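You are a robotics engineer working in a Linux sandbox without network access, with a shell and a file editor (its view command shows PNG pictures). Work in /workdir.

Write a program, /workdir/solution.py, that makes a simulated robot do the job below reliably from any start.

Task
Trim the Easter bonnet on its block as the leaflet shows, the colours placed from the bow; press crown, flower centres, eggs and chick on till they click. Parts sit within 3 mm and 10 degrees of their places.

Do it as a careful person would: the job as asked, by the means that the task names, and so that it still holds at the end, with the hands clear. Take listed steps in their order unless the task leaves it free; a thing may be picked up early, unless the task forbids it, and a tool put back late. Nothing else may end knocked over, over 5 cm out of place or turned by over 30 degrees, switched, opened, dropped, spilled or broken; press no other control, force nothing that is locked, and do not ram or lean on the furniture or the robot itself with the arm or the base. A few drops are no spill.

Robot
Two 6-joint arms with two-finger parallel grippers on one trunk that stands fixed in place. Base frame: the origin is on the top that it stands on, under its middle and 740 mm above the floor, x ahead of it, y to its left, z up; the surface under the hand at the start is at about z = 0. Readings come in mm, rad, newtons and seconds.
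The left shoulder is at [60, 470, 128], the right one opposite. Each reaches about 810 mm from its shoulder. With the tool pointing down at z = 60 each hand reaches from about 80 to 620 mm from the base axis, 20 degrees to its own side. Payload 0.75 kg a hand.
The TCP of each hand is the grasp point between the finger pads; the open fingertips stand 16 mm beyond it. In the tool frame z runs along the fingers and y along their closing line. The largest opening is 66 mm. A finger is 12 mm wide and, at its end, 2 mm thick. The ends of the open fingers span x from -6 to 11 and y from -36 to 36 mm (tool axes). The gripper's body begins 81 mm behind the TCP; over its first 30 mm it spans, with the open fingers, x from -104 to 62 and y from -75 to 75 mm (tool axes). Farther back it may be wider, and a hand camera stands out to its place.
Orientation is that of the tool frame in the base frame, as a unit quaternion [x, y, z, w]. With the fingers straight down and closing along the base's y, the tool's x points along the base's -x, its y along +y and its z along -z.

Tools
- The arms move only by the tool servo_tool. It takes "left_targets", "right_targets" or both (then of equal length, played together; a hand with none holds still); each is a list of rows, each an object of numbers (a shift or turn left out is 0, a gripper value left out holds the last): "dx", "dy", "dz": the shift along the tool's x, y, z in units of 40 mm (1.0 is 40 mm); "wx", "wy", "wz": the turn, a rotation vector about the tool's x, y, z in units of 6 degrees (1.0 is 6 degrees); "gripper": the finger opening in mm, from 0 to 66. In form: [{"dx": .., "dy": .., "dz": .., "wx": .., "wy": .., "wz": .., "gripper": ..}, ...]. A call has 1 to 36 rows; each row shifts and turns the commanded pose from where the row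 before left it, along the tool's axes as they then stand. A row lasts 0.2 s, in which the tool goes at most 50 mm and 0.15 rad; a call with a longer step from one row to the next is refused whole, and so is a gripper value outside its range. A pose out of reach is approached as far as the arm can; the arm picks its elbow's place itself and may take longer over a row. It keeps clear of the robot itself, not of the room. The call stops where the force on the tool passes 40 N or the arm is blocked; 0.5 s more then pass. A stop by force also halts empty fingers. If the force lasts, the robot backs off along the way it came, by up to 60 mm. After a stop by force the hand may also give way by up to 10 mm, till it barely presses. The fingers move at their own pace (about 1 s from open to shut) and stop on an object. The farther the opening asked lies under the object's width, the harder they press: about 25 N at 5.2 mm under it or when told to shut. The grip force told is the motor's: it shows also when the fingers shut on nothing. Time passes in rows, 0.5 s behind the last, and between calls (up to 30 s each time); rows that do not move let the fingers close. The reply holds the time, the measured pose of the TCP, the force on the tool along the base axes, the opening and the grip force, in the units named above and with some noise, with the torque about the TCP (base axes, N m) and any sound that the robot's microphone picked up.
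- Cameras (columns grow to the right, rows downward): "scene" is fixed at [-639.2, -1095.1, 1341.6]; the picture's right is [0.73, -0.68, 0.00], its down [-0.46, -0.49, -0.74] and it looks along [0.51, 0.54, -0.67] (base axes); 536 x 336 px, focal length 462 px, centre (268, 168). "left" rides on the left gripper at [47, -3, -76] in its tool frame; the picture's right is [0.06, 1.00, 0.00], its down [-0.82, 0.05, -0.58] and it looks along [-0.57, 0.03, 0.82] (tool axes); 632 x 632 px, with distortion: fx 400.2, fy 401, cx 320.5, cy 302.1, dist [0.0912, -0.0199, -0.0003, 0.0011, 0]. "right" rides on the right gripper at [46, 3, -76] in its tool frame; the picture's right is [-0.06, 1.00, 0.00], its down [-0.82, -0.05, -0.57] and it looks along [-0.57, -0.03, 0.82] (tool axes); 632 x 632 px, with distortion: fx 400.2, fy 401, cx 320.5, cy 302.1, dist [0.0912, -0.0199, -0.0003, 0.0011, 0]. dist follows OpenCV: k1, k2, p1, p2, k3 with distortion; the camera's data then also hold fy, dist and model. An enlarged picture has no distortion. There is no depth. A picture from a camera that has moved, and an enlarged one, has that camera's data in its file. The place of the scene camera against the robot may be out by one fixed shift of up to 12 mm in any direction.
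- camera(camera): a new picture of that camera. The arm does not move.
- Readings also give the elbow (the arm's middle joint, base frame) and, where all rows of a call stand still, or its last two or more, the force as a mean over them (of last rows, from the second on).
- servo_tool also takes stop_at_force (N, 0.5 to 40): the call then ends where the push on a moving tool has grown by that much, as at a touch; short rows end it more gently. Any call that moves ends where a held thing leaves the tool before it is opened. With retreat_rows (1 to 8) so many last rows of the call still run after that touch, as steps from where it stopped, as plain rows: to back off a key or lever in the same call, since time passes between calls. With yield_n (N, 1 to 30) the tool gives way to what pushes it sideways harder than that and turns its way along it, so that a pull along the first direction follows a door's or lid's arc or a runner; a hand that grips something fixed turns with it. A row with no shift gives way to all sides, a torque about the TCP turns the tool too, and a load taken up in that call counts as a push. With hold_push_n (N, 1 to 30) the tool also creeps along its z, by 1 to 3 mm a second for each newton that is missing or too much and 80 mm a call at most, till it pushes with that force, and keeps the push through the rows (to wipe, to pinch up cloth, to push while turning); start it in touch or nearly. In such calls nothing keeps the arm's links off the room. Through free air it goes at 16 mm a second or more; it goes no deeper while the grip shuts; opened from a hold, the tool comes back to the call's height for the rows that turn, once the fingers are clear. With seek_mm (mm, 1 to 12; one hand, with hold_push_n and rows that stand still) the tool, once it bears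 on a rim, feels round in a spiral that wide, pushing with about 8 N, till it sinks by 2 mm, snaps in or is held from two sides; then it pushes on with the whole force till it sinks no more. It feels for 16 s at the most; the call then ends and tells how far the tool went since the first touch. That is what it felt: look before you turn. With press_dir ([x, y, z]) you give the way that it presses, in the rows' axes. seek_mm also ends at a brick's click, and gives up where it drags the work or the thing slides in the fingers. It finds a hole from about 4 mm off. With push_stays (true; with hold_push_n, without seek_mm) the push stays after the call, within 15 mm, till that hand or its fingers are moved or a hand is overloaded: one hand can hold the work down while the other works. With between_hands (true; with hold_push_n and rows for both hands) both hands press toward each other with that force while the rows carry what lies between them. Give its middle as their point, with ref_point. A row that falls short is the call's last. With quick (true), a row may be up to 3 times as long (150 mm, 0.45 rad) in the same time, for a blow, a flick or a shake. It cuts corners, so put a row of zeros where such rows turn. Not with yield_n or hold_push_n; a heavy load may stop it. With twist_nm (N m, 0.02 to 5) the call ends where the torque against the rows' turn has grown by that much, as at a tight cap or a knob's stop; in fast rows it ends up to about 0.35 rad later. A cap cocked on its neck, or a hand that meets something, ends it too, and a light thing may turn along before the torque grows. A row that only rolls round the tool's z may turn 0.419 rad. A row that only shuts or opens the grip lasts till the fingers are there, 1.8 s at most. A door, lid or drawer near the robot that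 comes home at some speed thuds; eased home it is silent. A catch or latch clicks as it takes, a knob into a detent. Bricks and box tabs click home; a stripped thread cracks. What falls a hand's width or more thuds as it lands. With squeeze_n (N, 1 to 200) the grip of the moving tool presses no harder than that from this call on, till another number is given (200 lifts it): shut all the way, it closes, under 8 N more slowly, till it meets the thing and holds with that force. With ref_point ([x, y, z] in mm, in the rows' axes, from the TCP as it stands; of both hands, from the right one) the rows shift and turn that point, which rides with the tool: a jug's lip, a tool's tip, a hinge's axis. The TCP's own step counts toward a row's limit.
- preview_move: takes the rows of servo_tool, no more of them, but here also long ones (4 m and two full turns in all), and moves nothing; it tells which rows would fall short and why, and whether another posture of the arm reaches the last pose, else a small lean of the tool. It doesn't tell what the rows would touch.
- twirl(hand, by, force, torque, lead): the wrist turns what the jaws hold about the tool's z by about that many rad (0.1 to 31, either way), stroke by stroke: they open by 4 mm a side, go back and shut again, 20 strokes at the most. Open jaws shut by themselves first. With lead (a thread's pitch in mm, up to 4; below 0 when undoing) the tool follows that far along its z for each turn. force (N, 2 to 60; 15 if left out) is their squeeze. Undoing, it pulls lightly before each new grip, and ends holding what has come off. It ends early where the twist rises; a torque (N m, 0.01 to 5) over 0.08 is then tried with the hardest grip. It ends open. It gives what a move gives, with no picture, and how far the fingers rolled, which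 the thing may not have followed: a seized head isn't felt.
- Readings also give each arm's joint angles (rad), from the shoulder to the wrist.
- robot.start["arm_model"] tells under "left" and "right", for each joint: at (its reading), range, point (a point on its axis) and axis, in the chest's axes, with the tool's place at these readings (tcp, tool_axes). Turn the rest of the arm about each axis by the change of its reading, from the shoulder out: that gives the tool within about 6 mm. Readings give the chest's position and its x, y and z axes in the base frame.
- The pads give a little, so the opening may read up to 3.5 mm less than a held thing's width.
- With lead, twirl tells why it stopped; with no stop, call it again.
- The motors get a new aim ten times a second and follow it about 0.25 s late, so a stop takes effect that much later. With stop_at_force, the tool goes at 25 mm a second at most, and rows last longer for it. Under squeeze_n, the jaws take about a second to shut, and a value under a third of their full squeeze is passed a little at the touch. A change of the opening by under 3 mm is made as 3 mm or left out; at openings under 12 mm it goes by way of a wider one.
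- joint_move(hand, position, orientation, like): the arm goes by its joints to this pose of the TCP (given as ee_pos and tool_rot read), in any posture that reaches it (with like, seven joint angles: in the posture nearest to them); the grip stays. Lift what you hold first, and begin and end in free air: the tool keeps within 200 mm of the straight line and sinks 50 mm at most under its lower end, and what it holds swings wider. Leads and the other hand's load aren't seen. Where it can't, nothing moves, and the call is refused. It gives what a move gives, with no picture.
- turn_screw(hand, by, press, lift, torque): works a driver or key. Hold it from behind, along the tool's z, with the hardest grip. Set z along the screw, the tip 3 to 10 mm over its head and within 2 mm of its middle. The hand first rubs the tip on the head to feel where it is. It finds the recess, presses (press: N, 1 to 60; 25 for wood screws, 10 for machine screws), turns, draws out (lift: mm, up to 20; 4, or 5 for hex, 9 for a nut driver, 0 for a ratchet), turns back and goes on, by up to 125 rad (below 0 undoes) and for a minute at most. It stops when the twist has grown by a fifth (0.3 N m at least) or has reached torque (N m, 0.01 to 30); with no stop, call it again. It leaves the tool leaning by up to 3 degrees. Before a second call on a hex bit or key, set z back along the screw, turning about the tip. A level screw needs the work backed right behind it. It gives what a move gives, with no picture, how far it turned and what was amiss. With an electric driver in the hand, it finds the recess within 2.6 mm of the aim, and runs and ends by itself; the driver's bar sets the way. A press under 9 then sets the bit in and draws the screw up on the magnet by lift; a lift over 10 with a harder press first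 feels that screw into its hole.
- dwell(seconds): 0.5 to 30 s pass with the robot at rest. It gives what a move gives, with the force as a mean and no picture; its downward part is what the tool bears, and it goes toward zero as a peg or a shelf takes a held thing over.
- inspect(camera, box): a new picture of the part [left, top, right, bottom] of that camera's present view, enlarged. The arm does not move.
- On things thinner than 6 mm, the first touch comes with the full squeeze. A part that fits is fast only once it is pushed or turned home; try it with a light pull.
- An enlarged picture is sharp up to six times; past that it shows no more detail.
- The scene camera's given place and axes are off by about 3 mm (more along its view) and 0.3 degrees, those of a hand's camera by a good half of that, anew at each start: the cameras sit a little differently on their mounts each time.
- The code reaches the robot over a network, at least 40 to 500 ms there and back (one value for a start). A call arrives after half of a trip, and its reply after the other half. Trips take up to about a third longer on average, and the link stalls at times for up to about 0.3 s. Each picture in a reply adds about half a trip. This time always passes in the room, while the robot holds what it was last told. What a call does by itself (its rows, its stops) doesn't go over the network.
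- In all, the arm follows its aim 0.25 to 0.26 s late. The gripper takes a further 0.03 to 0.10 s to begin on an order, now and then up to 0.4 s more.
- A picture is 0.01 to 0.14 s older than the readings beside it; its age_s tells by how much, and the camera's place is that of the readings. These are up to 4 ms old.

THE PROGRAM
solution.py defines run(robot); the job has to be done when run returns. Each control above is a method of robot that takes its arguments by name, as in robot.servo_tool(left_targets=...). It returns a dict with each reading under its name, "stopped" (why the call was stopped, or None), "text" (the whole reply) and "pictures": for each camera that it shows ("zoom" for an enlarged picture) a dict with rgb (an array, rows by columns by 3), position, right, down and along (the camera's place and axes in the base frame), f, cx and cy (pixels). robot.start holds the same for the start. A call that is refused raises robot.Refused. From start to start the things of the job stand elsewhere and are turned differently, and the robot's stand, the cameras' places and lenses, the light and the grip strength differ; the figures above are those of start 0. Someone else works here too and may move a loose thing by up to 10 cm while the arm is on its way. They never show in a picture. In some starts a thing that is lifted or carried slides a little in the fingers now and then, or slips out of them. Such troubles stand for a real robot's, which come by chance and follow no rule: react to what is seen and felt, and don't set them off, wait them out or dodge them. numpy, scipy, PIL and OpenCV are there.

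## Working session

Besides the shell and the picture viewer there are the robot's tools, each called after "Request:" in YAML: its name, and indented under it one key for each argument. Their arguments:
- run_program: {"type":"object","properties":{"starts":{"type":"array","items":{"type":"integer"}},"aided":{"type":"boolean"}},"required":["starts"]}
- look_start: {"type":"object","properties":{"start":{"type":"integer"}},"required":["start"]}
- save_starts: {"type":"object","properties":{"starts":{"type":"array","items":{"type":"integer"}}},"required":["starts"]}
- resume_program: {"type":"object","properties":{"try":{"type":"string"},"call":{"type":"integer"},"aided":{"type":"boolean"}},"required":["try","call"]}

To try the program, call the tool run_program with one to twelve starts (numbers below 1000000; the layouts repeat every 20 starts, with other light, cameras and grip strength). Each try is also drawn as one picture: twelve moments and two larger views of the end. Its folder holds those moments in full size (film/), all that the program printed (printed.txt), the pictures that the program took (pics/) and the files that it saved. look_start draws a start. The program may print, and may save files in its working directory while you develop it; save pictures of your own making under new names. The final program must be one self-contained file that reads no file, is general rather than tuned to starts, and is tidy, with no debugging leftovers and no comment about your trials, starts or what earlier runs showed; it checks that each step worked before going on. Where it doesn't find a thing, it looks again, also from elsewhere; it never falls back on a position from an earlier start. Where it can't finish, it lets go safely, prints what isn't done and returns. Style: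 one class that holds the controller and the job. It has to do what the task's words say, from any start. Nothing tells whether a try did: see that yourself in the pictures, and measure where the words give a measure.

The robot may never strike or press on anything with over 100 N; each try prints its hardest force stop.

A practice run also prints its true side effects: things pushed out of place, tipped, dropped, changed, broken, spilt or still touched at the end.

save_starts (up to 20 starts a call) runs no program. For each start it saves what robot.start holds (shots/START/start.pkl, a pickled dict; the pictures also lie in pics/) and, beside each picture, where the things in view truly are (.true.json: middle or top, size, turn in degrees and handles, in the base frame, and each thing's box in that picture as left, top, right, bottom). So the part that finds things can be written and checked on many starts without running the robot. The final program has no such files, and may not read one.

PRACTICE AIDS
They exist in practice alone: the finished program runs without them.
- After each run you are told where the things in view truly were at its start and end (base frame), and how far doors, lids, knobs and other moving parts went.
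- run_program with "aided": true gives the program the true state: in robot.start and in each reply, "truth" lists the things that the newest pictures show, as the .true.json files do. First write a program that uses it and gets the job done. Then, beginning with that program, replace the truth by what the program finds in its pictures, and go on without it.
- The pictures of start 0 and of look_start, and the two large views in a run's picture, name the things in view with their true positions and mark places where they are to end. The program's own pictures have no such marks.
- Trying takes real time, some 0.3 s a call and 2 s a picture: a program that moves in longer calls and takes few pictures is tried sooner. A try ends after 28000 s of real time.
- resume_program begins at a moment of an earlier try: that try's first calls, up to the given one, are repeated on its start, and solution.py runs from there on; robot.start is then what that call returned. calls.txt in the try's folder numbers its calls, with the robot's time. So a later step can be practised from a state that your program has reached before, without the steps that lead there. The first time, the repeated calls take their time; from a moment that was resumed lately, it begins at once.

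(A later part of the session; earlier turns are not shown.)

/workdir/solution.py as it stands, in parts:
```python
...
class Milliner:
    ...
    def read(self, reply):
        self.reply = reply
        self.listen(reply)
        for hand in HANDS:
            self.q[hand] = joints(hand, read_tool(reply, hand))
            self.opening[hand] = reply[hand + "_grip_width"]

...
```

View /workdir/tmp/m.png

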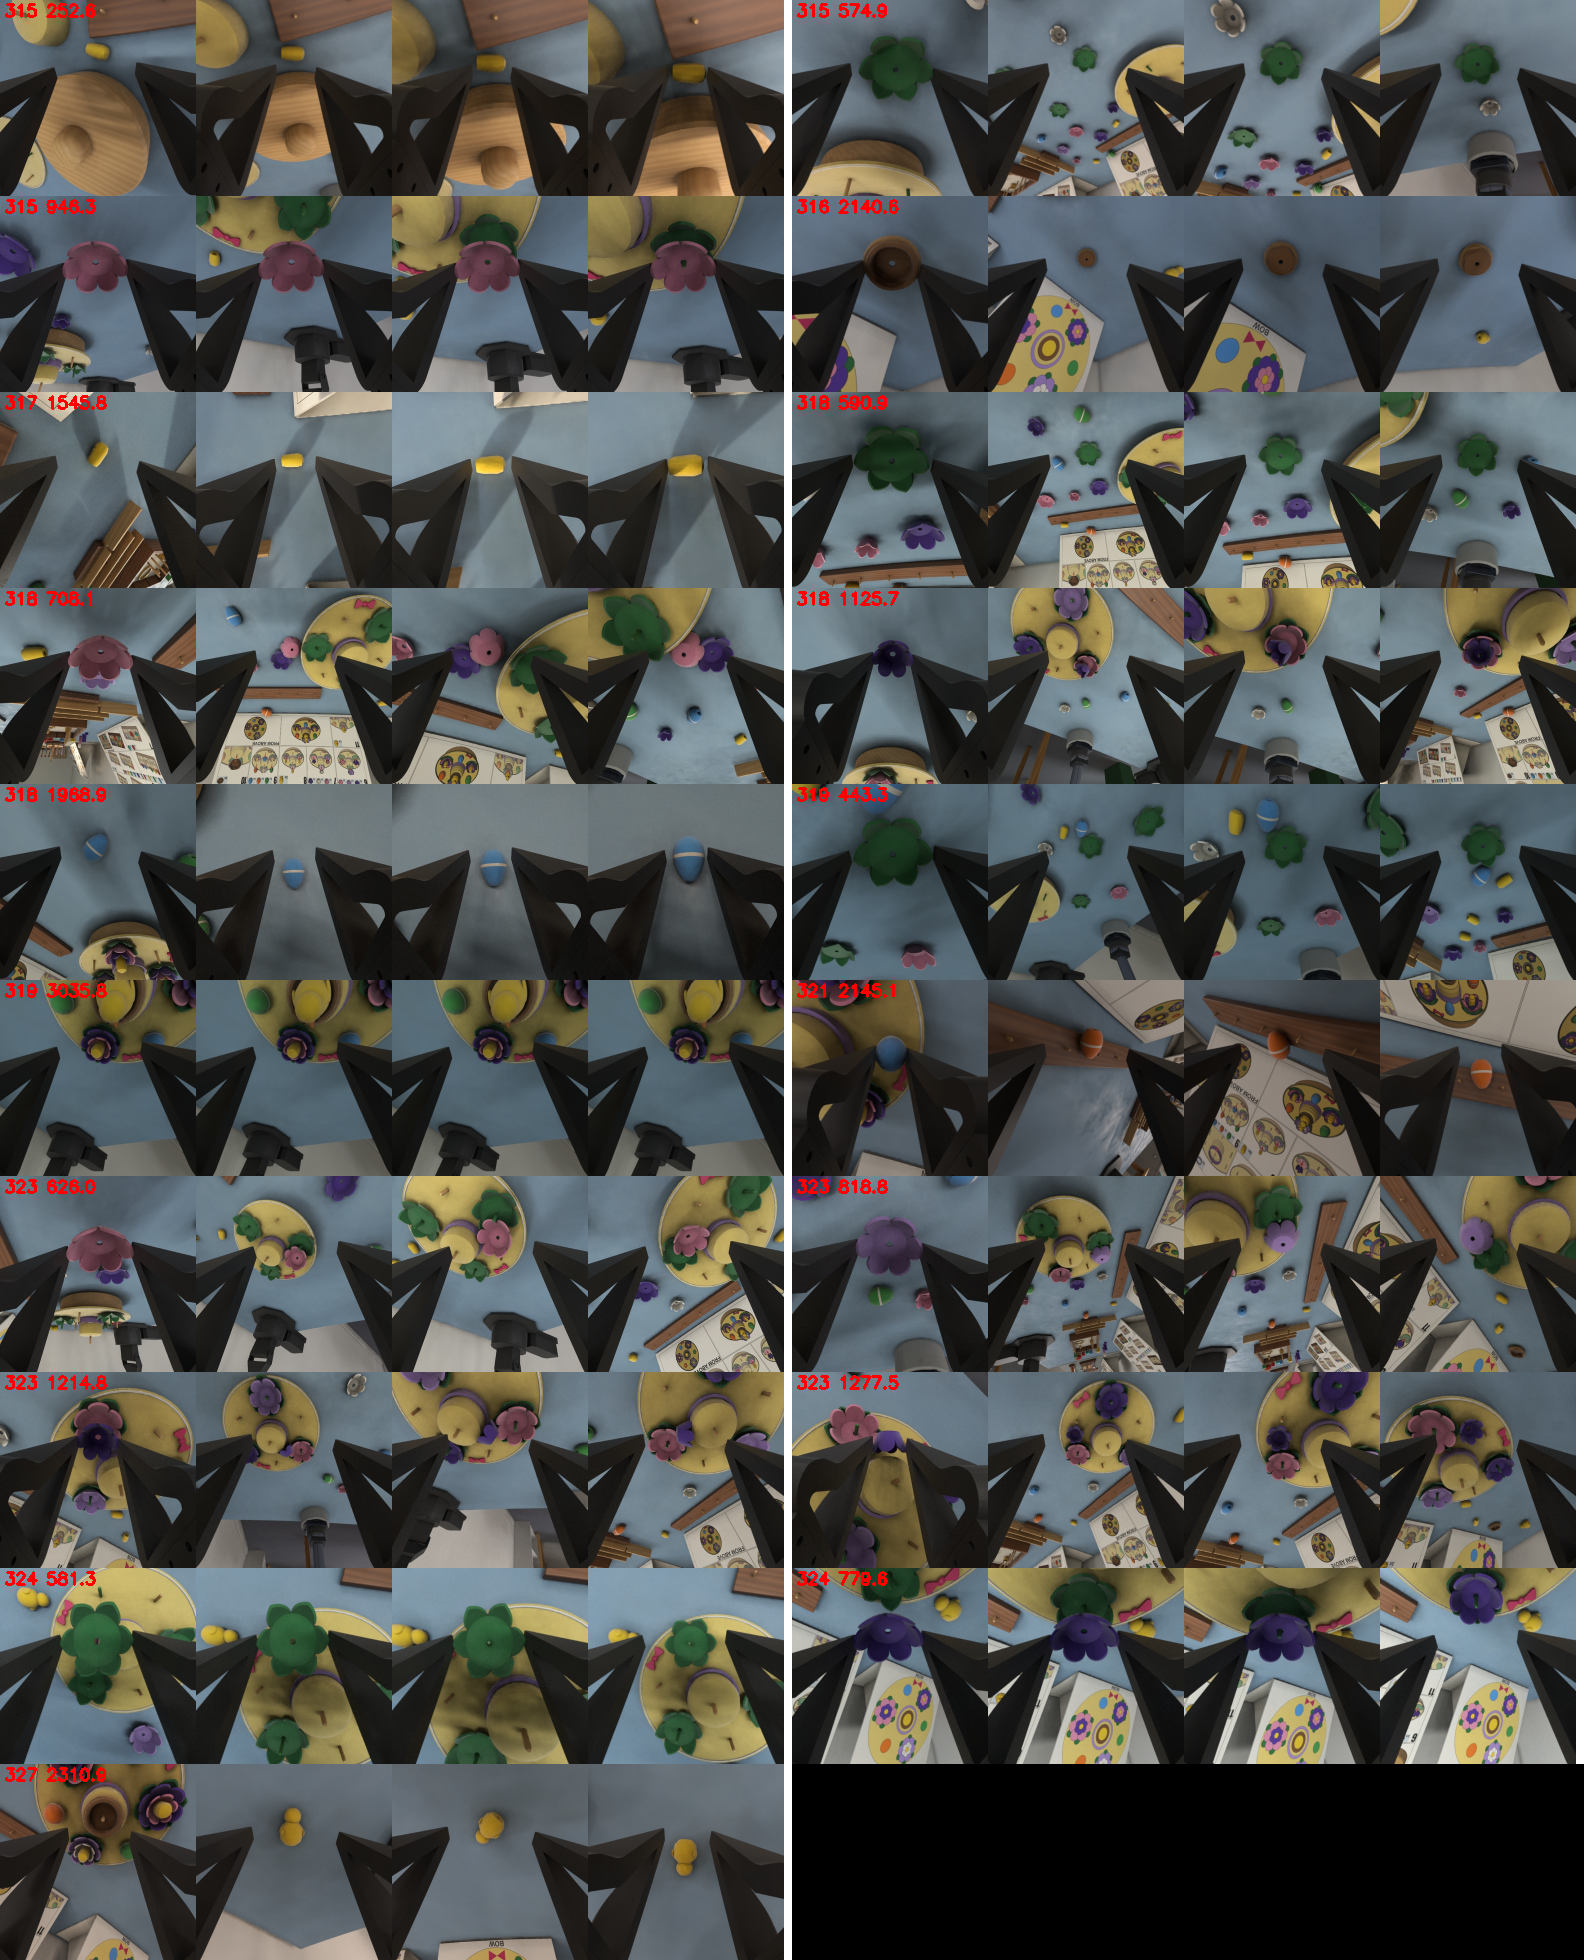

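```bash
cd /workdir && cmp solution.py old/solution_088.py && echo identical && python3 -c "import ast;t=ast.parse(open('solution.py').read());print([n.name for n in t.body if isinstance(n,(ast.ClassDef,ast.FunctionDef))])" && wc -l solution.py && (grep -nE "open\(|truth|pickle|imwrite|np\.save|np\.load" solution.py || echo "no file access or truth use")
```

```text
identical
['spin', 'pose', 'inv', 'carry', 'shifted', 'turn', 'nudged', 'gap', 'wrap', 'heading', 'norm', 'unit', 'angle_between', 'tilt', 'downward', 'links', 'joints', 'circle', 'lathe', 'ball', 'crease', 'shape', 'squashed', 'cup', 'tube', 'pin', 'bow_loop', 'finger_section', 'fingers', 'hue_table', 'table_colour', 'given_frame', 'make_view', 'altered', 'project', 'at_height', 'colours_at', 'labels_at', 'is_colour', 'outline', 'facing', 'find_edges', 'match_edges', 'misfit', 'fit', 'overlap', 'search', 'meeting', 'part', 'middle', 'standing', 'levels', 'rested', 'stances', 'silhouette', 'hide', 'screens', 'toward_bow', 'leaning_brim', 'toward_beak', 'belied', 'trimmed', 'brim_turn', 'comes_along', 'judge', 'slack_of', 'propped', 'examine', 'spot', 'coloured', 'apart', 'clash', 'gather', 'gravity', 'joint_error', 'stand', 'flange', 'true_tool', 'true_joints', 'mount_by_fingers', 'calibrate', 'paint', 'smooth', 'count_colours', 'chart_room', 'distance_field', 'posts_of', 'cell_of', 'hand_balls', 'clearance', 'leeway_in', 'upturned', 'grips', 'rides', 'tipped', 'variants', 'most_like', 'astride', 'leeway', 'lean_of', 'between', 'strides', 'part_points', 'lookout', 'read_tool', 'seat_of', 'Milliner', 'run']
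2239 solution.py
no file access or truth use
```

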